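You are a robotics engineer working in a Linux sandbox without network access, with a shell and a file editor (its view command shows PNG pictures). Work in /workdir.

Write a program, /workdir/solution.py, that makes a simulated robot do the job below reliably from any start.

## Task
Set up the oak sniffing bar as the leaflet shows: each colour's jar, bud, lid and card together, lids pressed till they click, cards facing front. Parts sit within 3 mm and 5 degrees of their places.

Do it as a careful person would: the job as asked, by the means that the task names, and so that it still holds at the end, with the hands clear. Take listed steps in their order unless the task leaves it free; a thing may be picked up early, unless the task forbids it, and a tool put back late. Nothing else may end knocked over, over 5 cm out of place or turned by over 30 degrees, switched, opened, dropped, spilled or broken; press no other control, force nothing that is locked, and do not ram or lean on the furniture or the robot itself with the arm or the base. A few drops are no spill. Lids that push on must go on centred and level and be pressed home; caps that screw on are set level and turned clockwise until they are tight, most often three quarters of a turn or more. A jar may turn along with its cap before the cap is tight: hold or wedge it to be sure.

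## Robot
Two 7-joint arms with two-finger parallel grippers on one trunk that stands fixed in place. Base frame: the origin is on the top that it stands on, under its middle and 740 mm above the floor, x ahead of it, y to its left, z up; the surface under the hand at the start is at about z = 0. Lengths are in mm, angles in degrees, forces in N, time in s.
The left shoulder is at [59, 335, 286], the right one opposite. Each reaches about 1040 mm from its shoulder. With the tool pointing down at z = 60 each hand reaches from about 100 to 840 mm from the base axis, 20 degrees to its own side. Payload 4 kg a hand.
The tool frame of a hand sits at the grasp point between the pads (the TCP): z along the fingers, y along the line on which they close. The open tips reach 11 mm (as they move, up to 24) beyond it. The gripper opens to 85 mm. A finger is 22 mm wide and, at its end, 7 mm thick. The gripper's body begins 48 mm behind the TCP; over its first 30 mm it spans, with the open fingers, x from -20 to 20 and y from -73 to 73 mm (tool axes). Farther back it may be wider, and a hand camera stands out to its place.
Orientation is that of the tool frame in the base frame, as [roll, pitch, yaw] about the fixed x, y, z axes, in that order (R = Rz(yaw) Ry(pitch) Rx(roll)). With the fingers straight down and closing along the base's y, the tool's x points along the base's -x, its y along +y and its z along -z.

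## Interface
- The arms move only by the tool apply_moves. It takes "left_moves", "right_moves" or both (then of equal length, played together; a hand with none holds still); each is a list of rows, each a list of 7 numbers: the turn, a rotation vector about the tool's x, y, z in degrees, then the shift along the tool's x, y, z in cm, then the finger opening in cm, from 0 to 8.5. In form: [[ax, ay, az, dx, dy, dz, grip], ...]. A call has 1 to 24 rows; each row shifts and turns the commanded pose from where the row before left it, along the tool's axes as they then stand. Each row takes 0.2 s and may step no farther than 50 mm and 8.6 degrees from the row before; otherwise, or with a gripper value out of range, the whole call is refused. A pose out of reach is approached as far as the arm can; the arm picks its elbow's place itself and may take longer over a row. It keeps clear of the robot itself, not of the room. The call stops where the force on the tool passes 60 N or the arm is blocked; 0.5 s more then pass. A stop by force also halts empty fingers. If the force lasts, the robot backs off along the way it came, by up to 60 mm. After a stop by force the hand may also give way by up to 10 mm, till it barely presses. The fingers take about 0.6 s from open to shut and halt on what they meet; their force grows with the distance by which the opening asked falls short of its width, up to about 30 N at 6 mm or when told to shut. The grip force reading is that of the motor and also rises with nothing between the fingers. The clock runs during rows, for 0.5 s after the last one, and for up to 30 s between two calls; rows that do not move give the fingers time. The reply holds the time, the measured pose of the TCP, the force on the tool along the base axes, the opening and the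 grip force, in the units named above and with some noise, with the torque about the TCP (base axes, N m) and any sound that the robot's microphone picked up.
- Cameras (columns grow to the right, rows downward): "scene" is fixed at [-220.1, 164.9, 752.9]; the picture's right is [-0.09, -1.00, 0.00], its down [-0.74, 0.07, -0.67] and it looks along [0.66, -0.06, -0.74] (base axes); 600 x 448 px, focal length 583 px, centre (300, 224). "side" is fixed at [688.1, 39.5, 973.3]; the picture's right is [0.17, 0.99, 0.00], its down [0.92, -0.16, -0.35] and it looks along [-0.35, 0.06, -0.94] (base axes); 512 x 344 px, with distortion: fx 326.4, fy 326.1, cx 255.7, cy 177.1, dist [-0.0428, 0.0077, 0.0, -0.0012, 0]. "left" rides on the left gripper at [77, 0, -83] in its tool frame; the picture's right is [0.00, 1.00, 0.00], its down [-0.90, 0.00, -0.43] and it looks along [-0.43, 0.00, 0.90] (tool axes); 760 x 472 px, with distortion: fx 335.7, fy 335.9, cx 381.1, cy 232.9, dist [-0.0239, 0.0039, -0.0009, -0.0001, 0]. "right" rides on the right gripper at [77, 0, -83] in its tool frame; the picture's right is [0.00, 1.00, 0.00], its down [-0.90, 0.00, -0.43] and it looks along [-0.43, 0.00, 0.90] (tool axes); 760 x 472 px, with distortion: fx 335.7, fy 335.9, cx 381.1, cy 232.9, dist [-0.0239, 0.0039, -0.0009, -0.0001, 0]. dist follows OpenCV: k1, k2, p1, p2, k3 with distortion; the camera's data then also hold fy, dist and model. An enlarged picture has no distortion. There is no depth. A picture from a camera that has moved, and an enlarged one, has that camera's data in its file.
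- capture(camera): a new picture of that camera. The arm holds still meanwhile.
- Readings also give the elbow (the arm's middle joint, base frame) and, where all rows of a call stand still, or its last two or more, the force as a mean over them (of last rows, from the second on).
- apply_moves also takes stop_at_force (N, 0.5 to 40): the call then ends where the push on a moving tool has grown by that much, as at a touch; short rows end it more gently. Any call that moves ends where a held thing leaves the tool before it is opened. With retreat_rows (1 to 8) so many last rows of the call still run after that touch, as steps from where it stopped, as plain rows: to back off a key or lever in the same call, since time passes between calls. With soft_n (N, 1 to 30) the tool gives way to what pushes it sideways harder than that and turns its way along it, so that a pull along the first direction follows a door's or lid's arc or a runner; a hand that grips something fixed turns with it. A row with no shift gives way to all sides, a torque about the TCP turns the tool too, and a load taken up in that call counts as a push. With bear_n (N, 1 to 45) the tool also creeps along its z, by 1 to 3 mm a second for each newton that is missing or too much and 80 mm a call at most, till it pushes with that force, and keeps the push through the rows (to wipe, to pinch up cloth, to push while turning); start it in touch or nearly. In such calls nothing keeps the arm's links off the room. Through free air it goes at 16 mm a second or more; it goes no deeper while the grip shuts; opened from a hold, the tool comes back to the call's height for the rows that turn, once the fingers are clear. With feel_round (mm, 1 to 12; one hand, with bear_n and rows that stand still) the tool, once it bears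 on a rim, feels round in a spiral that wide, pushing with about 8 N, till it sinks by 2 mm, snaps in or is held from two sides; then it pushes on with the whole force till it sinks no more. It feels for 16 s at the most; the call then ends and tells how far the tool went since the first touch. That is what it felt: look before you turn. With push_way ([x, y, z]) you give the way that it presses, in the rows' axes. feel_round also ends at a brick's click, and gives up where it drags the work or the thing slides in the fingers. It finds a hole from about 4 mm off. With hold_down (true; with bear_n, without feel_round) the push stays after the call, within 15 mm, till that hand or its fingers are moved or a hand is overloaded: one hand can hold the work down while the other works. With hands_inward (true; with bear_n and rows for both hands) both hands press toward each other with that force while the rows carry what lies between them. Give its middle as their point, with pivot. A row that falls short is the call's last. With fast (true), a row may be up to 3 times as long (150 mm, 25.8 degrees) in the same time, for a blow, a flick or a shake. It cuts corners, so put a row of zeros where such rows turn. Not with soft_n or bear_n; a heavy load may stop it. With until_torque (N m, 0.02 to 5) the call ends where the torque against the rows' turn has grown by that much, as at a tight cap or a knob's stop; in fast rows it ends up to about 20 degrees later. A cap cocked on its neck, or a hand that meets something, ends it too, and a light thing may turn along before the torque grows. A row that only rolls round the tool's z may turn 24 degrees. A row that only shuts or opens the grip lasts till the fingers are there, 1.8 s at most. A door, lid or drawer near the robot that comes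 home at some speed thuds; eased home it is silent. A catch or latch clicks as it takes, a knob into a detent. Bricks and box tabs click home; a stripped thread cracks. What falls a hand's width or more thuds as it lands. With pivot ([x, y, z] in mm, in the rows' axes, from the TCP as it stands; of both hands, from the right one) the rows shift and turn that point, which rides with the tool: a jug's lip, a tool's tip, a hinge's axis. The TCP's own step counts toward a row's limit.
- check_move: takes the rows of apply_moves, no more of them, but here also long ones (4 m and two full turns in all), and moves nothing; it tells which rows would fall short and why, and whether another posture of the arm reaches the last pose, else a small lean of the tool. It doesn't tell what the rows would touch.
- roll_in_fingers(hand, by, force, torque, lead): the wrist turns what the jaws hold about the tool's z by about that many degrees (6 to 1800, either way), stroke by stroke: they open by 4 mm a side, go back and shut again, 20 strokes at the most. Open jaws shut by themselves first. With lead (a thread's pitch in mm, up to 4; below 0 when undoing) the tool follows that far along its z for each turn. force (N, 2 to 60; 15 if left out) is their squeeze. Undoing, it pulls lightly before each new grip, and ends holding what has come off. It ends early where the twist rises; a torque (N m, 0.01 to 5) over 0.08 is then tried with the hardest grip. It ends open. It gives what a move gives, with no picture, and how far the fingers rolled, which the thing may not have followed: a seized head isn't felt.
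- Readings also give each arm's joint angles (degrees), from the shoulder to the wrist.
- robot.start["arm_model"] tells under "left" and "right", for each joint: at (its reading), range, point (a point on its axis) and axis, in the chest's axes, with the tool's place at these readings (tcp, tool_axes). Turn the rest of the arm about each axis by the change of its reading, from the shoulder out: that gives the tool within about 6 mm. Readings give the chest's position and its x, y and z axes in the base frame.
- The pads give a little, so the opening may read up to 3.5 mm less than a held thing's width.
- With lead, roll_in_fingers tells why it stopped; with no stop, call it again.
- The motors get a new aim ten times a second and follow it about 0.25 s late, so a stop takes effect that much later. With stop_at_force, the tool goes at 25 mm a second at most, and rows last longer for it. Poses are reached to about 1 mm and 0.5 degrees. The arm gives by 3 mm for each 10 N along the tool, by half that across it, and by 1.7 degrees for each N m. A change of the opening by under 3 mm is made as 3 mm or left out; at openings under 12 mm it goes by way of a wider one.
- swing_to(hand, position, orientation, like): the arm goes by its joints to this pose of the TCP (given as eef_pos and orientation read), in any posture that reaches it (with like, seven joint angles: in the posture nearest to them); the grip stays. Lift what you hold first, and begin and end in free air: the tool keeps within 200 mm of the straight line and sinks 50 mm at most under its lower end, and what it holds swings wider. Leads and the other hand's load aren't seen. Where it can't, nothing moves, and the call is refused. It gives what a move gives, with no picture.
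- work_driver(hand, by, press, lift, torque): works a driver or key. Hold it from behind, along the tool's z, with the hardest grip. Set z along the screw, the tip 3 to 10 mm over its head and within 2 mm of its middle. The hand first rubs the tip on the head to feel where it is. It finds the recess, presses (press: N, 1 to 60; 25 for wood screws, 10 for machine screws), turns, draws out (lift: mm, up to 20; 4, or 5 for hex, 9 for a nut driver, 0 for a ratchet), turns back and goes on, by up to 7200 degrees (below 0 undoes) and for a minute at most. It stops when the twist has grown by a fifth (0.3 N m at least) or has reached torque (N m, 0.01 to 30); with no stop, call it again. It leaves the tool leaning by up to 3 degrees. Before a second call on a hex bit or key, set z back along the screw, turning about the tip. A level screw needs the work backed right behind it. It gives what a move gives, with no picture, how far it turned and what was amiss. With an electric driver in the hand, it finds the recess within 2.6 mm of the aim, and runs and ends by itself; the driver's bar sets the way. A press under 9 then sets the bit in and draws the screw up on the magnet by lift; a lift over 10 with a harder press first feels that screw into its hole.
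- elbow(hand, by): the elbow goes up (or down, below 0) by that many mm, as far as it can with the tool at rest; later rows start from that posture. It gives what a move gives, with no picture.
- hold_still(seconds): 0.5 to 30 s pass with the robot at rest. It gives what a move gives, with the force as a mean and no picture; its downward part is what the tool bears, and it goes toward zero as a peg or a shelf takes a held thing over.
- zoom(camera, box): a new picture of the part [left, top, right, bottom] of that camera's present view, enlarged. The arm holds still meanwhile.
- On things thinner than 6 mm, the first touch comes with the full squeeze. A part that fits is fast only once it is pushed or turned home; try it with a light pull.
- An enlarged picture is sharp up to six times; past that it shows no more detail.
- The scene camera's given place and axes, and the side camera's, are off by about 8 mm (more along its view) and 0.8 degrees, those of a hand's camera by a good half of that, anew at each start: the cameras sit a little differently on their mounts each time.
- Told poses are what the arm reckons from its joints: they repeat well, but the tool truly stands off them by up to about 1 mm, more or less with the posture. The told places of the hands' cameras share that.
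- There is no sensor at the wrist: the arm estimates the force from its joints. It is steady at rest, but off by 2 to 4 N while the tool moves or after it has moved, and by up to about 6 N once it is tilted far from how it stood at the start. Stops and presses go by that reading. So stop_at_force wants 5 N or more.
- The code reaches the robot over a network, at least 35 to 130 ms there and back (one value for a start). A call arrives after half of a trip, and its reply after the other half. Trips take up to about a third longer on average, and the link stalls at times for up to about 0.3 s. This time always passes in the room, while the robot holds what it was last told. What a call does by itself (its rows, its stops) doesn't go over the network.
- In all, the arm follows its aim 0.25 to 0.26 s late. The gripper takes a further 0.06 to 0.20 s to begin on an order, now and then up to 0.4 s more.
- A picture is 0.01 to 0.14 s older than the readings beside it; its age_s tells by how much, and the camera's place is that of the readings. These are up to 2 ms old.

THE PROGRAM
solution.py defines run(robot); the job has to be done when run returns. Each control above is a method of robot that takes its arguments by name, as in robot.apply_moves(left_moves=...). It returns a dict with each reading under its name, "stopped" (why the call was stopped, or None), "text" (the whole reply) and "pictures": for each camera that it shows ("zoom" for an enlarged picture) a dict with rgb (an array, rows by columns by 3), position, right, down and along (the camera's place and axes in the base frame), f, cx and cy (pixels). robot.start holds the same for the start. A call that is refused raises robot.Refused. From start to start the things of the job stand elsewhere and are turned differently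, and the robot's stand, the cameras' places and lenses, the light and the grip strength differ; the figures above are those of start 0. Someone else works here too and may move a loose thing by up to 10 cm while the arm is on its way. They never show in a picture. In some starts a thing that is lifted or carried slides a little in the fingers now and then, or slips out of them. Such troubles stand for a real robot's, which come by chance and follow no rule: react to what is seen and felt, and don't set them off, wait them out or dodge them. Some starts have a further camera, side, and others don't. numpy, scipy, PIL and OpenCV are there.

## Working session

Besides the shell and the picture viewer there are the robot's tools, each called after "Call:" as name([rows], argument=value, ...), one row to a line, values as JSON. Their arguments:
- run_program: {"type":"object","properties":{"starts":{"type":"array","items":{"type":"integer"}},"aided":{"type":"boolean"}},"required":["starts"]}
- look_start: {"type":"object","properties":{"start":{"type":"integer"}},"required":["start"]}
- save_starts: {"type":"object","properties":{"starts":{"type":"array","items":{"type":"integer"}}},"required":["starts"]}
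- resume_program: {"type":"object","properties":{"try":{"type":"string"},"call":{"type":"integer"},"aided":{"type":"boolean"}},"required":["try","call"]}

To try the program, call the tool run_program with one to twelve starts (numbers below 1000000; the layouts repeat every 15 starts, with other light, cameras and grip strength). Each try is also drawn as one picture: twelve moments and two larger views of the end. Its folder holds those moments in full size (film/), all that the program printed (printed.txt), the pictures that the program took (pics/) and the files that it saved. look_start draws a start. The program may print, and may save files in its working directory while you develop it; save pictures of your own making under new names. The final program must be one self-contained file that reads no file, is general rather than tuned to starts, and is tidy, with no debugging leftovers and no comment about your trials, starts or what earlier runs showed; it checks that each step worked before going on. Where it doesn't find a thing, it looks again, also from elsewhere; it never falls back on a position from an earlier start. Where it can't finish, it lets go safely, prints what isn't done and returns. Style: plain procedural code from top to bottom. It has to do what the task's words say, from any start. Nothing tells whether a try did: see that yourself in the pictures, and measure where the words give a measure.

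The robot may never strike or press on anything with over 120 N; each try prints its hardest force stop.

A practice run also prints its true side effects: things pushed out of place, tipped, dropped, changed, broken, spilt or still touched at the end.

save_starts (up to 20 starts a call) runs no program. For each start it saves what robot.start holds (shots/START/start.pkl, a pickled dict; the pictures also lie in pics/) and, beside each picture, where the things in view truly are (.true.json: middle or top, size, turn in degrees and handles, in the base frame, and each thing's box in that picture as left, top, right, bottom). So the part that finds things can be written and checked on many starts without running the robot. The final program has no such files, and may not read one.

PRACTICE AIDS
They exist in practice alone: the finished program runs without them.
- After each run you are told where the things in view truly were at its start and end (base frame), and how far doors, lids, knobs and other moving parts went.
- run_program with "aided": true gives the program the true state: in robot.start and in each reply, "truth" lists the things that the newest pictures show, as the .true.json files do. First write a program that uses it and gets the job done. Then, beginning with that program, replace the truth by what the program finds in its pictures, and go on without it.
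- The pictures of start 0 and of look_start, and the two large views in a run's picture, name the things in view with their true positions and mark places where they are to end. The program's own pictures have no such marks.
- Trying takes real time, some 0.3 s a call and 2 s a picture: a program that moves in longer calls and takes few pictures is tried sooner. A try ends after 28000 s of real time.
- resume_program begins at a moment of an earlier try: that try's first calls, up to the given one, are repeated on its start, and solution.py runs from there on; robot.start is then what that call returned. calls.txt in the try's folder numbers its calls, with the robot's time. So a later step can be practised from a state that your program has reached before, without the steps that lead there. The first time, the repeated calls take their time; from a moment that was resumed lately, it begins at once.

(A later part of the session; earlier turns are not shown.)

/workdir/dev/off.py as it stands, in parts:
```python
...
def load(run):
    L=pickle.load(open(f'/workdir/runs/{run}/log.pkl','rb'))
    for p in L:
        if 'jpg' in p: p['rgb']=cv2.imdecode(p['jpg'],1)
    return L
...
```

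Call:
run_program(starts=[95,73,85,90,110,125,103,118,100,105], aided=true)

```text
start 95: the program ran to its end; ended at 920 s after 710 calls; force stops 0; side effects: none; picture: runs/102_start95/film.png
truly, at the start (base frame, mm): oak jar bar middle [322.0, -47.0, 14.0], turned -56.0 degrees; green sniffing jar middle [20.0, 129.0, 26.0], turned -65.0 degrees; green bud middle [326.0, -326.0, 14.0], turned 74.0 degrees; green name card middle [527.0, -223.0, 63.0], turned -58.0 degrees; orange sniffing jar middle [172.0, 96.0, 26.0], turned -53.0 degrees; orange bud middle [231.0, -316.0, 14.0], turned 88.0 degrees; orange name card middle [560.0, -203.0, 63.0], turned -58.0 degrees; purple sniffing jar middle [72.0, -127.0, 26.0], turned -48.0 degrees; purple bud middle [279.0, -321.0, 14.0], turned 102.0 degrees; purple name card middle [495.0, -244.0, 63.0], turned -58.0 degrees; green lens lid middle [258.0, 179.0, 8.0], turned -44.0 degrees; orange lens lid middle [86.0, 202.0, 8.0], turned -66.0 degrees; purple lens lid middle [178.0, 244.0, 8.0], turned -28.0 degrees; leaflet middle [606.0, 100.0, 133.0], turned -47.0 degrees; card holder middle [526.0, -224.0, 13.0], turned -58.0 degrees; sample tray middle [279.0, -321.0, 4.0], turned -6.0 degrees
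truly, at the end (base frame, mm): oak jar bar middle [322.0, -47.0, 14.0], turned -56.0 degrees; green sniffing jar middle [262.0, 27.0, 41.0], turned -156.0 degrees; green bud middle [261.0, 27.0, 45.0], turned -57.0 degrees; green name card middle [303.0, 57.0, 73.0], turned -56.0 degrees; orange sniffing jar middle [315.0, -51.0, 41.0], turned -95.0 degrees; orange bud middle [316.0, -51.0, 45.0], turned -56.0 degrees; orange name card middle [358.0, -23.0, 73.0], turned -56.0 degrees; purple sniffing jar middle [370.0, -130.0, 41.0], turned -103.0 degrees; purple bud middle [370.0, -131.0, 45.0], turned -57.0 degrees; purple name card middle [412.0, -102.0, 73.0], turned -56.0 degrees; green lens lid middle [262.0, 27.0, 69.0], turned -54.0 degrees; orange lens lid middle [315.0, -51.0, 69.0], turned -92.0 degrees; purple lens lid middle [370.0, -130.0, 69.0], turned -65.0 degrees
  blocked 94 jar 22.4
  blocked 122 jar 20.4
  !! stopped 123 stopped in row 1 (right hand): the held thing left the tool; the comma
Trouble with the orange jar: the hand lost its load or was stopped on its way up
   at 123
C g  [1.5 y1|1.2 y0] [1.8 y1|1.1 y0] [0.3 y-1|1.3 y-1] t0
C o  [0.7 y1|0.6 y0] t0
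C p  [2.6 y2|3.1 y1] [2.8 y0|2.3 y-1] [1.3 y0|2.0 y-1] t0
  MOVED 471 orange lens lid by 87 z8 t0
g3 ooooo3 p2 g3 o4 
710 919.4

start 73: the program ran to its end; ended at 881 s after 645 calls; force stops 0; side effects: none; picture: runs/102_start73/film.png
truly, at the start (base frame, mm): oak jar bar middle [296.0, -48.0, 14.0], turned -46.0 degrees; green sniffing jar middle [-10.0, 119.0, 26.0], turned -48.0 degrees; green bud middle [370.0, -366.0, 14.0], turned 49.0 degrees; green name card middle [643.0, -150.0, 63.0], turned -77.0 degrees; orange sniffing jar middle [154.0, 133.0, 26.0], turned -36.0 degrees; orange bud middle [288.0, -317.0, 14.0], turned 63.0 degrees; orange name card middle [680.0, -141.0, 63.0], turned -77.0 degrees; purple sniffing jar middle [120.0, -36.0, 26.0], turned -35.0 degrees; purple bud middle [329.0, -341.0, 14.0], turned 77.0 degrees; purple name card middle [606.0, -158.0, 63.0], turned -77.0 degrees; green lens lid middle [261.0, 213.0, 8.0], turned -49.0 degrees; orange lens lid middle [73.0, 225.0, 8.0], turned -50.0 degrees; purple lens lid middle [173.0, 267.0, 8.0], turned -31.0 degrees; leaflet middle [462.0, 225.0, 133.0], turned -47.0 degrees; sample tray middle [329.0, -341.0, 4.0], turned -31.0 degrees; card holder middle [642.0, -150.0, 13.0], turned -77.0 degrees
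truly, at the end (base frame, mm): oak jar bar middle [296.0, -48.0, 14.0], turned -46.0 degrees; green sniffing jar middle [223.0, 17.0, 41.0], turned -34.0 degrees; green bud middle [223.0, 16.0, 45.0], turned -47.0 degrees; green name card middle [259.0, 51.0, 73.0], turned -47.0 degrees; orange sniffing jar middle [290.0, -54.0, 41.0], turned -171.0 degrees; orange bud middle [291.0, -54.0, 45.0], turned -50.0 degrees; orange name card middle [328.0, -18.0, 73.0], turned -46.0 degrees; purple sniffing jar middle [355.0, -123.0, 41.0], turned -80.0 degrees; purple bud middle [355.0, -124.0, 45.0], turned -44.0 degrees; purple name card middle [393.0, -88.0, 73.0], turned -46.0 degrees; green lens lid middle [223.0, 17.0, 69.0], turned -80.0 degrees; orange lens lid middle [290.0, -54.0, 69.0], turned 174.0 degrees; purple lens lid middle [355.0, -123.0, 69.0], turned 133.0 degrees
Trouble with the green bud: it slips out of the fingers
   at 182
C g  [5.2 y6|4.8 y5] [1.5 y-1|0.7 y-1] [0.3 y0|0.7 y-1] t0
C o  [4.2 y-6|4.0 y-9] [0.6 y-1|1.6 y-4] t60
C p  [3.8 y-2|3.5 y1] [1.3 y2|1.1 y3] [1.3 y0|1.7 y1] t0
g0 ooo4 p2 g0 o4 
645 880.9

start 85: the program ran to its end; ended at 3081 s after 2218 calls; force stops 0; side effects: none; picture: runs/102_start85/film.png
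truly, at the start (base frame, mm): oak jar bar middle [359.0, -45.0, 14.0], turned -31.0 degrees; green sniffing jar middle [-19.0, 131.0, 26.0], turned -64.0 degrees; green bud middle [320.0, -353.0, 14.0], turned 28.0 degrees; green name card middle [573.0, -264.0, 63.0], turned -50.0 degrees; orange sniffing jar middle [157.0, 79.0, 26.0], turned -41.0 degrees; orange bud middle [260.0, -278.0, 14.0], turned 42.0 degrees; orange name card middle [602.0, -239.0, 63.0], turned -50.0 degrees; purple sniffing jar middle [121.0, -120.0, 26.0], turned -25.0 degrees; purple bud middle [290.0, -316.0, 14.0], turned 56.0 degrees; purple name card middle [544.0, -288.0, 63.0], turned -50.0 degrees; green lens lid middle [225.0, 128.0, 8.0], turned -56.0 degrees; orange lens lid middle [69.0, 187.0, 8.0], turned -73.0 degrees; purple lens lid middle [311.0, 246.0, 8.0], turned -66.0 degrees; leaflet middle [555.0, 82.0, 133.0], turned -45.0 degrees; card holder middle [572.0, -264.0, 13.0], turned -50.0 degrees; sample tray middle [290.0, -316.0, 4.0], turned -52.0 degrees
truly, at the end (base frame, mm): oak jar bar middle [359.0, -45.0, 14.0], turned -31.0 degrees; green sniffing jar middle [272.0, -4.0, 41.0], turned -47.0 degrees; green bud middle [273.0, -4.0, 45.0], turned -30.0 degrees; green name card middle [299.0, 41.0, 73.0], turned -30.0 degrees; orange sniffing jar middle [356.0, -52.0, 41.0], turned -61.0 degrees; orange bud middle [355.0, -52.0, 45.0], turned -30.0 degrees; orange name card middle [382.0, -8.0, 73.0], turned -31.0 degrees; purple sniffing jar middle [439.0, -101.0, 41.0], turned -64.0 degrees; purple bud middle [437.0, -101.0, 45.0], turned -83.0 degrees; purple name card middle [464.0, -57.0, 73.0], turned -31.0 degrees; green lens lid middle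 [272.0, -4.0, 69.0], turned -42.0 degrees; orange lens lid middle [356.0, -52.0, 69.0], turned -61.0 degrees; purple lens lid middle [440.0, -102.0, 75.0], turned 71.0 degrees
t60
  !! stopped 532 stopped in row 6 (right hand): the held thing left the tool; the comma
  heard 532 thud
Trouble with the purple lid: stopped in row 6 (right hand): the held thing left the tool; the commanded pose is now the measured one
   at 532
  blocked 563 lid 11.0
  blocked 566 lid 11.0
  blocked 571 lid 11.3
  blocked 580 lid 11.1
  blocked 590 lid 11.6
Trouble with the purple lid: it does not go in
   at 592
  !! stopped 594 stopped in row 24 (right hand): the held thing left the tool; the comm
  heard 594 thud
  !! stopped 595 stopped in row 1 (right hand): the held thing left the tool; the comma
  MOVED 600 purple bud by 8 z45 t60
  !! stopped 618 stopped in row 9 (right hand): the held thing left the tool; the comma
  heard 618 thud
Trouble with the purple lid: stopped in row 9 (right hand): the held thing left the tool; the commanded pose is now the measured one
   at 618
  blocked 653 lid 10.8
  blocked 661 lid 10.8
  blocked 664 lid 10.9
  blocked 674 lid 10.7
  blocked 686 lid 11.5
Trouble with the purple lid: it does not go in
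   at 688
  blocked 727 lid 11.2
  blocked 730 lid 11.2
  blocked 738 lid 11.2
  blocked 744 lid 11.2
  blocked 754 lid 11.1
Trouble with the purple lid: it does not go in
   at 756
  blocked 796 lid 11.0
  blocked 799 lid 10.9
  blocked 804 lid 11.0
  MOVED 807 purple sniffing jar by 2 z41 t0
  MOVED 807 purple bud by 7 z45 t60
  blocked 820 lid 11.3
  MOVED 823 purple bud by 4 z45 t60
  blocked 828 lid 11.0
Trouble with the purple lid: it does not go in
   at 830
  MOVED 836 purple bud by 4 z45 t60
Trouble with the purple lid: no view shows the lid
   at 920
Trouble with the purple lid: no view shows the lid
   at 1014
Trouble with the purple lid: no view shows the lid
   at 1106
Trouble with the purple lid: no view shows the lid
   at 1200
Trouble with the purple lid: no view shows the lid
   at 1288
Trouble with the purple lid: no view shows the lid
   at 1348
Trouble with the purple lid: no view shows the lid
   at 1437
Trouble with the purple lid: no view shows the lid
   at 1523
Trouble with the purple lid: no view shows the lid
   at 1615
  unwind 1664 look_down left
Trouble with the purple lid: no view shows the lid
   at 1756
Trouble with the purple lid: no view shows the lid
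   at 1848
Trouble with the purple lid: no view shows the lid
   at 1940
  unwind 1989 look_down left
Trouble with the purple lid: no view shows the lid
   at 2076
Not done: the purple lid is not set in
g2 oo3 p2 g2 o4 
2218 3081.4

start 90: the program ran to its end; ended at 814 s after 648 calls; force stops 0; side effects: none; picture: runs/102_start90/film.png
truly, at the start (base frame, mm): oak jar bar middle [427.0, 78.0, 14.0], turned -153.0 degrees; green sniffing jar middle [426.0, 439.0, 26.0], turned -171.0 degrees; green bud middle [125.0, 28.0, 14.0], turned -36.0 degrees; green name card middle [247.0, -126.0, 63.0], turned -124.0 degrees; orange sniffing jar middle [540.0, 270.0, 26.0], turned -126.0 degrees; orange bud middle [167.0, 114.0, 14.0], turned -22.0 degrees; orange name card middle [279.0, -147.0, 63.0], turned -124.0 degrees; purple sniffing jar middle [398.0, 336.0, 26.0], turned -161.0 degrees; purple bud middle [146.0, 71.0, 14.0], turned -8.0 degrees; purple name card middle [216.0, -105.0, 63.0], turned -124.0 degrees; green lens lid middle [660.0, 173.0, 8.0], turned -133.0 degrees; orange lens lid middle [514.0, 365.0, 8.0], turned -129.0 degrees; purple lens lid middle [743.0, 212.0, 8.0], turned -165.0 degrees; leaflet middle [572.0, -139.0, 133.0], turned -139.0 degrees; sample tray middle [146.0, 71.0, 4.0], turned -116.0 degrees; card holder middle [246.0, -125.0, 13.0], turned -124.0 degrees
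truly, at the end (base frame, mm): oak jar bar middle [427.0, 78.0, 14.0], turned -153.0 degrees; green sniffing jar middle [510.0, 127.0, 41.0], turned -140.0 degrees; green bud middle [510.0, 128.0, 45.0], turned -153.0 degrees; green name card middle [532.0, 81.0, 73.0], turned -153.0 degrees; orange sniffing jar middle [424.0, 85.0, 41.0], turned -158.0 degrees; orange bud middle [423.0, 85.0, 45.0], turned -154.0 degrees; orange name card middle [447.0, 39.0, 73.0], turned -153.0 degrees; purple sniffing jar middle [338.0, 41.0, 41.0], turned 29.0 degrees; purple bud middle [338.0, 42.0, 45.0], turned -153.0 degrees; purple name card middle [360.0, -5.0, 73.0], turned -153.0 degrees; green lens lid middle [510.0, 127.0, 69.0], turned -135.0 degrees; orange lens lid middle [424.0, 85.0, 69.0], turned 168.0 degrees; purple lens lid middle [338.0, 41.0, 69.0], turned 148.0 degrees
  unwind 196 carry left
C g  [1.5 y0|2.9 y-1] [0.7 y0|0.7 y0] t0
C o  [3.6 y1|2.8 y0] [0.8 y-1|1.4 y-1] t0
C p  [2.1 y0|1.3 y-1] [0.6 y0|0.9 y0] t0
gg4 o2 p2 g4 o2 
648 813.5

start 110: the program ran to its end; ended at 1083 s after 841 calls; force stops 0; side effects: none; picture: runs/102_start110/film.png
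truly, at the start (base frame, mm): oak jar bar middle [322.0, -47.0, 14.0], turned -56.0 degrees; green sniffing jar middle [20.0, 129.0, 26.0], turned -65.0 degrees; green bud middle [326.0, -326.0, 14.0], turned 74.0 degrees; green name card middle [527.0, -223.0, 63.0], turned -58.0 degrees; orange sniffing jar middle [172.0, 96.0, 26.0], turned -53.0 degrees; orange bud middle [231.0, -316.0, 14.0], turned 88.0 degrees; orange name card middle [560.0, -203.0, 63.0], turned -58.0 degrees; purple sniffing jar middle [72.0, -127.0, 26.0], turned -48.0 degrees; purple bud middle [279.0, -321.0, 14.0], turned 102.0 degrees; purple name card middle [495.0, -244.0, 63.0], turned -58.0 degrees; green lens lid middle [258.0, 179.0, 8.0], turned -44.0 degrees; orange lens lid middle [86.0, 202.0, 8.0], turned -66.0 degrees; purple lens lid middle [178.0, 244.0, 8.0], turned -28.0 degrees; leaflet middle [606.0, 100.0, 133.0], turned -47.0 degrees; sample tray middle [279.0, -321.0, 4.0], turned -6.0 degrees; card holder middle [526.0, -224.0, 13.0], turned -58.0 degrees
truly, at the end (base frame, mm): oak jar bar middle [322.0, -47.0, 14.0], turned -56.0 degrees; green sniffing jar middle [261.0, 27.0, 41.0], turned 150.0 degrees; green bud middle [261.0, 28.0, 45.0], turned -56.0 degrees; green name card middle [304.0, 56.0, 73.0], turned -56.0 degrees; orange sniffing jar middle [315.0, -51.0, 41.0], turned -108.0 degrees; orange bud middle [314.0, -51.0, 45.0], turned -57.0 degrees; orange name card middle [357.0, -22.0, 73.0], turned -55.0 degrees; purple sniffing jar middle [370.0, -130.0, 41.0], turned -103.0 degrees; purple bud middle [370.0, -131.0, 45.0], turned -57.0 degrees; purple name card middle [412.0, -102.0, 73.0], turned -56.0 degrees; green lens lid middle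 [261.0, 27.0, 69.0], turned 65.0 degrees; orange lens lid middle [315.0, -51.0, 69.0], turned -106.0 degrees; purple lens lid middle [370.0, -130.0, 69.0], turned -68.0 degrees
Trouble with the orange bud: it slips out of the fingers
   at 253
Trouble with the orange bud: it slips out of the fingers
   at 301
Trouble with the orange bud: it slips out of the fingers
   at 359
C g  [1.1 y2|2.2 y1] [1.5 y0|0.7 y-1] [0.9 y0|0.7 y-1] t0
C o  [4.9 y2|5.4 y1] [1.3 y-1|1.4 y-2] t1
C p  [4.5 y9|3.6 y7] [1.5 y-1|1.1 y-1] [2.8 y0|2.1 y-1] [0.6 y0|0.1 y-1] t0
  unwind 668 carry right
g2 o2 pp3 g3 o2 
841 1082.8

start 125: the program ran to its end; ended at 976 s after 921 calls; force stops 0; side effects: none; picture: runs/102_start125/film.png
truly, at the start (base frame, mm): oak jar bar middle [322.0, -47.0, 14.0], turned -56.0 degrees; green sniffing jar middle [20.0, 129.0, 26.0], turned -65.0 degrees; green bud middle [326.0, -326.0, 14.0], turned 74.0 degrees; green name card middle [527.0, -223.0, 63.0], turned -58.0 degrees; orange sniffing jar middle [172.0, 96.0, 26.0], turned -53.0 degrees; orange bud middle [231.0, -316.0, 14.0], turned 88.0 degrees; orange name card middle [560.0, -203.0, 63.0], turned -58.0 degrees; purple sniffing jar middle [72.0, -127.0, 26.0], turned -48.0 degrees; purple bud middle [279.0, -321.0, 14.0], turned 102.0 degrees; purple name card middle [495.0, -244.0, 63.0], turned -58.0 degrees; green lens lid middle [258.0, 179.0, 8.0], turned -44.0 degrees; orange lens lid middle [86.0, 202.0, 8.0], turned -66.0 degrees; purple lens lid middle [178.0, 244.0, 8.0], turned -28.0 degrees; leaflet middle [606.0, 100.0, 133.0], turned -47.0 degrees; sample tray middle [279.0, -321.0, 4.0], turned -6.0 degrees; card holder middle [526.0, -224.0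, 13.0], turned -58.0 degrees
truly, at the end (base frame, mm): oak jar bar middle [322.0, -47.0, 14.0], turned -56.0 degrees; green sniffing jar middle [262.0, 27.0, 41.0], turned -121.0 degrees; green bud middle [261.0, 27.0, 45.0], turned -57.0 degrees; green name card middle [303.0, 57.0, 73.0], turned -56.0 degrees; orange sniffing jar middle [316.0, -51.0, 41.0], turned -110.0 degrees; orange bud middle [317.0, -50.0, 45.0], turned -58.0 degrees; orange name card middle [358.0, -23.0, 73.0], turned -55.0 degrees; purple sniffing jar middle [370.0, -130.0, 41.0], turned 76.0 degrees; purple bud middle [370.0, -129.0, 44.0], turned -58.0 degrees; purple name card middle [412.0, -102.0, 73.0], turned -56.0 degrees; green lens lid middle [262.0, 27.0, 69.0], turned -85.0 degrees; orange lens lid middle [316.0, -51.0, 69.0], turned -122.0 degrees; purple lens lid middle [370.0, -130.0, 69.0], turned -68.0 degrees
Trouble with the purple bud: it slips out of the fingers
   at 297
  unwind 347 look_down left
  unwind 421 look_down left
  unwind 495 look_down left
C g  [2.4 y1|2.1 y0] [2.4 y-1|1.9 y-2] [1.2 y0|2.0 y-1] t0
C o  [4.3 y-1|3.8 y-1] [2.1 y2|2.0 y0] [1.1 y-1|0.8 y-2] t0
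C p  [6.5 y4|6.3 y2] [0.9 y0|1.1 y-2] t2
ggggg2 o2 pp3 g2 o2 
921 976.0

start 103: the program ran to its end; ended at 1541 s after 1295 calls; force stops 0; side effects: none; picture: runs/102_start103/film.png
truly, at the start (base frame, mm): oak jar bar middle [296.0, -48.0, 14.0], turned -46.0 degrees; green sniffing jar middle [-10.0, 119.0, 26.0], turned -48.0 degrees; green bud middle [370.0, -366.0, 14.0], turned 49.0 degrees; green name card middle [643.0, -150.0, 63.0], turned -77.0 degrees; orange sniffing jar middle [154.0, 133.0, 26.0], turned -36.0 degrees; orange bud middle [288.0, -317.0, 14.0], turned 63.0 degrees; orange name card middle [680.0, -141.0, 63.0], turned -77.0 degrees; purple sniffing jar middle [120.0, -36.0, 26.0], turned -35.0 degrees; purple bud middle [329.0, -341.0, 14.0], turned 77.0 degrees; purple name card middle [606.0, -158.0, 63.0], turned -77.0 degrees; green lens lid middle [261.0, 213.0, 8.0], turned -49.0 degrees; orange lens lid middle [73.0, 225.0, 8.0], turned -50.0 degrees; purple lens lid middle [173.0, 267.0, 8.0], turned -31.0 degrees; leaflet middle [462.0, 225.0, 133.0], turned -47.0 degrees; sample tray middle [329.0, -341.0, 4.0], turned -31.0 degrees; card holder middle [642.0, -150.0, 13.0], turned -77.0 degrees
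truly, at the end (base frame, mm): oak jar bar middle [296.0, -48.0, 14.0], turned -46.0 degrees; green sniffing jar middle [223.0, 16.0, 41.0], turned -50.0 degrees; green bud middle [224.0, 17.0, 45.0], turned -48.0 degrees; green name card middle [261.0, 52.0, 73.0], turned -46.0 degrees; orange sniffing jar middle [290.0, -54.0, 41.0], turned -149.0 degrees; orange bud middle [290.0, -53.0, 45.0], turned -46.0 degrees; orange name card middle [327.0, -17.0, 73.0], turned -46.0 degrees; purple sniffing jar middle [356.0, -122.0, 41.0], turned 10.0 degrees; purple bud middle [357.0, -122.0, 44.0], turned -46.0 degrees; purple name card middle [393.0, -87.0, 73.0], turned -46.0 degrees; green lens lid middle [223.0, 16.0, 69.0], turned 10.0 degrees; orange lens lid middle [290.0, -54.0, 69.0], turned -15.0 degrees; purple lens lid middle [356.0, -122.0, 69.0], turned -48.0 degrees
Trouble with the green bud: it slips out of the fingers
   at 183
  !! stopped 272 stopped in row 3 (right hand): the held thing left the tool; the comma
Trouble with the orange bud: the hand lost its load or was stopped on its way up
   at 272
  unwind 330 look_down left
  unwind 404 look_down left
  unwind 478 look_down left
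  MOVED 484 orange bud by 6 z14 t60
Trouble with the purple bud: it slips out of the fingers
   at 606
  MOVED 613 purple bud by 10 z14 t2
bud p 156,-157,-31 y-50 t120 a20.4 f1.2 p0 f0.8 f0.0 NOT SEEN
Trouble with the purple bud: it is not seen in its jar
   at 688
C g  [6.9 y-3|6.6 y-2] [3.0 y3|1.6 y1] [1.9 y2|1.6 y-2] [1.7 y-2|0.7 y-4] [0.4 y0|1.6 y-2] t0
C o  [6.6 y46|4.8 y49] [2.3 y20|2.3 y20] [0.8 y0|0.9 y0] t119
C p  [3.3 y-9|3.2 y-10] [1.5 y0|1.1 y-1] [1.6 y-1|1.4 y-1] [0.7 y-1|1.0 y0] t120
  !! stopped 944 stopped in row 10 (right hand): the held thing left the tool; the comm
Trouble with the orange lid: stopped in row 10 (right hand): the held thing left the tool; the commanded pose is now the measured one
   at 944
  !! stopped 1145 stopped in row 3 (right hand): the held thing left the tool; the comma
Trouble with the purple card: the hand lost its load or was stopped on its way up
   at 1145
gg2 ooo3 ppp2 g2 o4 
1295 1540.6

start 118: the program ran to its end; ended at 804 s after 607 calls; force stops 0; side effects: none; picture: runs/102_start118/film.png
truly, at the start (base frame, mm): oak jar bar middle [296.0, -48.0, 14.0], turned -46.0 degrees; green sniffing jar middle [-10.0, 119.0, 26.0], turned -48.0 degrees; green bud middle [370.0, -366.0, 14.0], turned 49.0 degrees; green name card middle [643.0, -150.0, 63.0], turned -77.0 degrees; orange sniffing jar middle [154.0, 133.0, 26.0], turned -36.0 degrees; orange bud middle [288.0, -317.0, 14.0], turned 63.0 degrees; orange name card middle [680.0, -141.0, 63.0], turned -77.0 degrees; purple sniffing jar middle [120.0, -36.0, 26.0], turned -35.0 degrees; purple bud middle [329.0, -341.0, 14.0], turned 77.0 degrees; purple name card middle [606.0, -158.0, 63.0], turned -77.0 degrees; green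 lens lid middle [261.0, 213.0, 8.0], turned -49.0 degrees; orange lens lid middle [73.0, 225.0, 8.0], turned -50.0 degrees; purple lens lid middle [173.0, 267.0, 8.0], turned -31.0 degrees; leaflet middle [462.0, 225.0, 133.0], turned -47.0 degrees; sample tray middle [329.0, -341.0, 4.0], turned -31.0 degrees; card holder middle [642.0, -150.0, 13.0], turned -77.0 degrees
truly, at the end (base frame, mm): oak jar bar middle [296.0, -48.0, 14.0], turned -46.0 degrees; green sniffing jar middle [224.0, 17.0, 41.0], turned -79.0 degrees; green bud middle [225.0, 16.0, 45.0], turned -46.0 degrees; green name card middle [261.0, 51.0, 73.0], turned -46.0 degrees; orange sniffing jar middle [290.0, -53.0, 41.0], turned -82.0 degrees; orange bud middle [289.0, -52.0, 45.0], turned -45.0 degrees; orange name card middle [326.0, -17.0, 73.0], turned -47.0 degrees; purple sniffing jar middle [357.0, -122.0, 41.0], turned 113.0 degrees; purple bud middle [356.0, -123.0, 45.0], turned -46.0 degrees; purple name card middle [393.0, -88.0, 73.0], turned -47.0 degrees; green lens lid middle [224.0, 17.0, 69.0], turned -81.0 degrees; orange lens lid middle [290.0, -53.0, 69.0], turned 53.0 degrees; purple lens lid middle [357.0, -122.0, 69.0], turned -39.0 degrees
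C g  [2.3 y0|1.6 y0] [0.8 y1|0.7 y0] t0
C o  [3.4 y-1|2.8 y0] [1.2 y-1|1.4 y0] t0
C p  [3.6 y-1|3.2 y-1] [0.7 y0|1.0 y0] t0
  !! stopped 446 stopped in row 9 (right hand): the held thing left the tool; the comma
  heard 446 thud
Trouble with the purple lid: stopped in row 9 (right hand): the held thing left the tool; the commanded pose is now the measured one
   at 446
g3 oo3 p2 g3 o2 
607 804.3

start 100: the program ran to its end; ended at 1055 s after 901 calls; force stops 0; side effects: none; picture: runs/102_start100/film.png
truly, at the start (base frame, mm): oak jar bar middle [359.0, -45.0, 14.0], turned -31.0 degrees; green sniffing jar middle [-19.0, 131.0, 26.0], turned -64.0 degrees; green bud middle [320.0, -353.0, 14.0], turned 28.0 degrees; green name card middle [573.0, -264.0, 63.0], turned -50.0 degrees; orange sniffing jar middle [157.0, 79.0, 26.0], turned -41.0 degrees; orange bud middle [260.0, -278.0, 14.0], turned 42.0 degrees; orange name card middle [602.0, -239.0, 63.0], turned -50.0 degrees; purple sniffing jar middle [121.0, -120.0, 26.0], turned -25.0 degrees; purple bud middle [290.0, -316.0, 14.0], turned 56.0 degrees; purple name card middle [544.0, -288.0, 63.0], turned -50.0 degrees; green lens lid middle [225.0, 128.0, 8.0], turned -56.0 degrees; orange lens lid middle [69.0, 187.0, 8.0], turned -73.0 degrees; purple lens lid middle [311.0, 246.0, 8.0], turned -66.0 degrees; leaflet middle [555.0, 82.0, 133.0], turned -45.0 degrees; card holder middle [572.0, -264.0, 13.0], turned -50.0 degrees; sample tray middle [290.0, -316.0, 4.0], turned -52.0 degrees
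truly, at the end (base frame, mm): oak jar bar middle [359.0, -45.0, 14.0], turned -31.0 degrees; green sniffing jar middle [273.0, -4.0, 41.0], turned 152.0 degrees; green bud middle [273.0, -3.0, 45.0], turned -32.0 degrees; green name card middle [299.0, 41.0, 73.0], turned -31.0 degrees; orange sniffing jar middle [355.0, -52.0, 41.0], turned -72.0 degrees; orange bud middle [355.0, -53.0, 45.0], turned -33.0 degrees; orange name card middle [382.0, -8.0, 73.0], turned -31.0 degrees; purple sniffing jar middle [438.0, -101.0, 41.0], turned -26.0 degrees; purple bud middle [438.0, -101.0, 44.0], turned -32.0 degrees; purple name card middle [464.0, -57.0, 73.0], turned -31.0 degrees; green lens lid middle [273.0, -4.0, 69.0], turned -27.0 degrees; orange lens lid middle [355.0, -52.0, 69.0], turned 167.0 degrees; purple lens lid middle [438.0, -101.0, 69.0], turned -96.0 degrees
Trouble with the purple bud: it slips out of the fingers
   at 286
  unwind 338 look_down left
  unwind 412 look_down left
  unwind 486 look_down left
  MOVED 491 purple bud by 6 z14 t0
C g  [1.8 y3|2.1 y2] [1.5 y0|0.8 y-1] [1.1 y0|0.7 y-1] t0
C o  [5.7 y26|5.5 y23] [0.8 y-1|1.1 y-2] t60
C p  [1.3 y2|1.1 y0] [0.7 y0|2.2 y-1] t60
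  !! stopped 774 stopped in row 3 (right hand): the held thing left the tool; the comma
Trouble with the orange card: the hand lost its load or was stopped on its way up
   at 774
g3 o2 p3 g2 o2 
901 1055.4

start 105: the program ran to its end; ended at 902 s after 706 calls; force stops 0; side effects: none; picture: runs/102_start105/film.png
truly, at the start (base frame, mm): oak jar bar middle [427.0, 78.0, 14.0], turned -153.0 degrees; green sniffing jar middle [426.0, 439.0, 26.0], turned -171.0 degrees; green bud middle [125.0, 28.0, 14.0], turned -36.0 degrees; green name card middle [247.0, -126.0, 63.0], turned -124.0 degrees; orange sniffing jar middle [540.0, 270.0, 26.0], turned -126.0 degrees; orange bud middle [167.0, 114.0, 14.0], turned -22.0 degrees; orange name card middle [279.0, -147.0, 63.0], turned -124.0 degrees; purple sniffing jar middle [398.0, 336.0, 26.0], turned -161.0 degrees; purple bud middle [146.0, 71.0, 14.0], turned -8.0 degrees; purple name card middle [216.0, -105.0, 63.0], turned -124.0 degrees; green lens lid middle [660.0, 173.0, 8.0], turned -133.0 degrees; orange lens lid middle [514.0, 365.0, 8.0], turned -129.0 degrees; purple lens lid middle [743.0, 212.0, 8.0], turned -165.0 degrees; leaflet middle [572.0, -139.0, 133.0], turned -139.0 degrees; card holder middle [246.0, -125.0, 13.0], turned -124.0 degrees; sample tray middle [146.0, 71.0, 4.0], turned -116.0 degrees
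truly, at the end (base frame, mm): oak jar bar middle [427.0, 78.0, 14.0], turned -153.0 degrees; green sniffing jar middle [510.0, 128.0, 41.0], turned 157.0 degrees; green bud middle [509.0, 127.0, 45.0], turned -156.0 degrees; green name card middle [532.0, 82.0, 73.0], turned -153.0 degrees; orange sniffing jar middle [424.0, 84.0, 41.0], turned -160.0 degrees; orange bud middle [420.0, 84.0, 45.0], turned -153.0 degrees; orange name card middle [446.0, 38.0, 73.0], turned -153.0 degrees; purple sniffing jar middle [338.0, 41.0, 41.0], turned -90.0 degrees; purple bud middle [338.0, 43.0, 45.0], turned -153.0 degrees; purple name card middle [361.0, -4.0, 73.0], turned -153.0 degrees; green lens lid middle [510.0, 128.0, 69.0], turned -122.0 degrees; orange lens lid middle [424.0, 84.0, 69.0], turned -136.0 degrees; purple lens lid middle [338.0, 41.0, 69.0], turned -108.0 degrees
  unwind 186 carry left
Trouble with the green bud: it slips out of the fingers
   at 237
  MOVED 243 green bud by 9 z14 t0
C g  [3.7 y-12|3.7 y-17] [0.9 y-2|0.7 y-5] [1.5 y0|2.0 y-3] [1.5 y0|1.2 y-3] t60
C o  [4.2 y1|4.5 y3] [1.2 y0|1.4 y2] t0
C p  [4.0 y6|3.5 y6] [0.4 y0|0.5 y0] t0
g3 oooo4 p3 g3 o4 
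706 902.2
```

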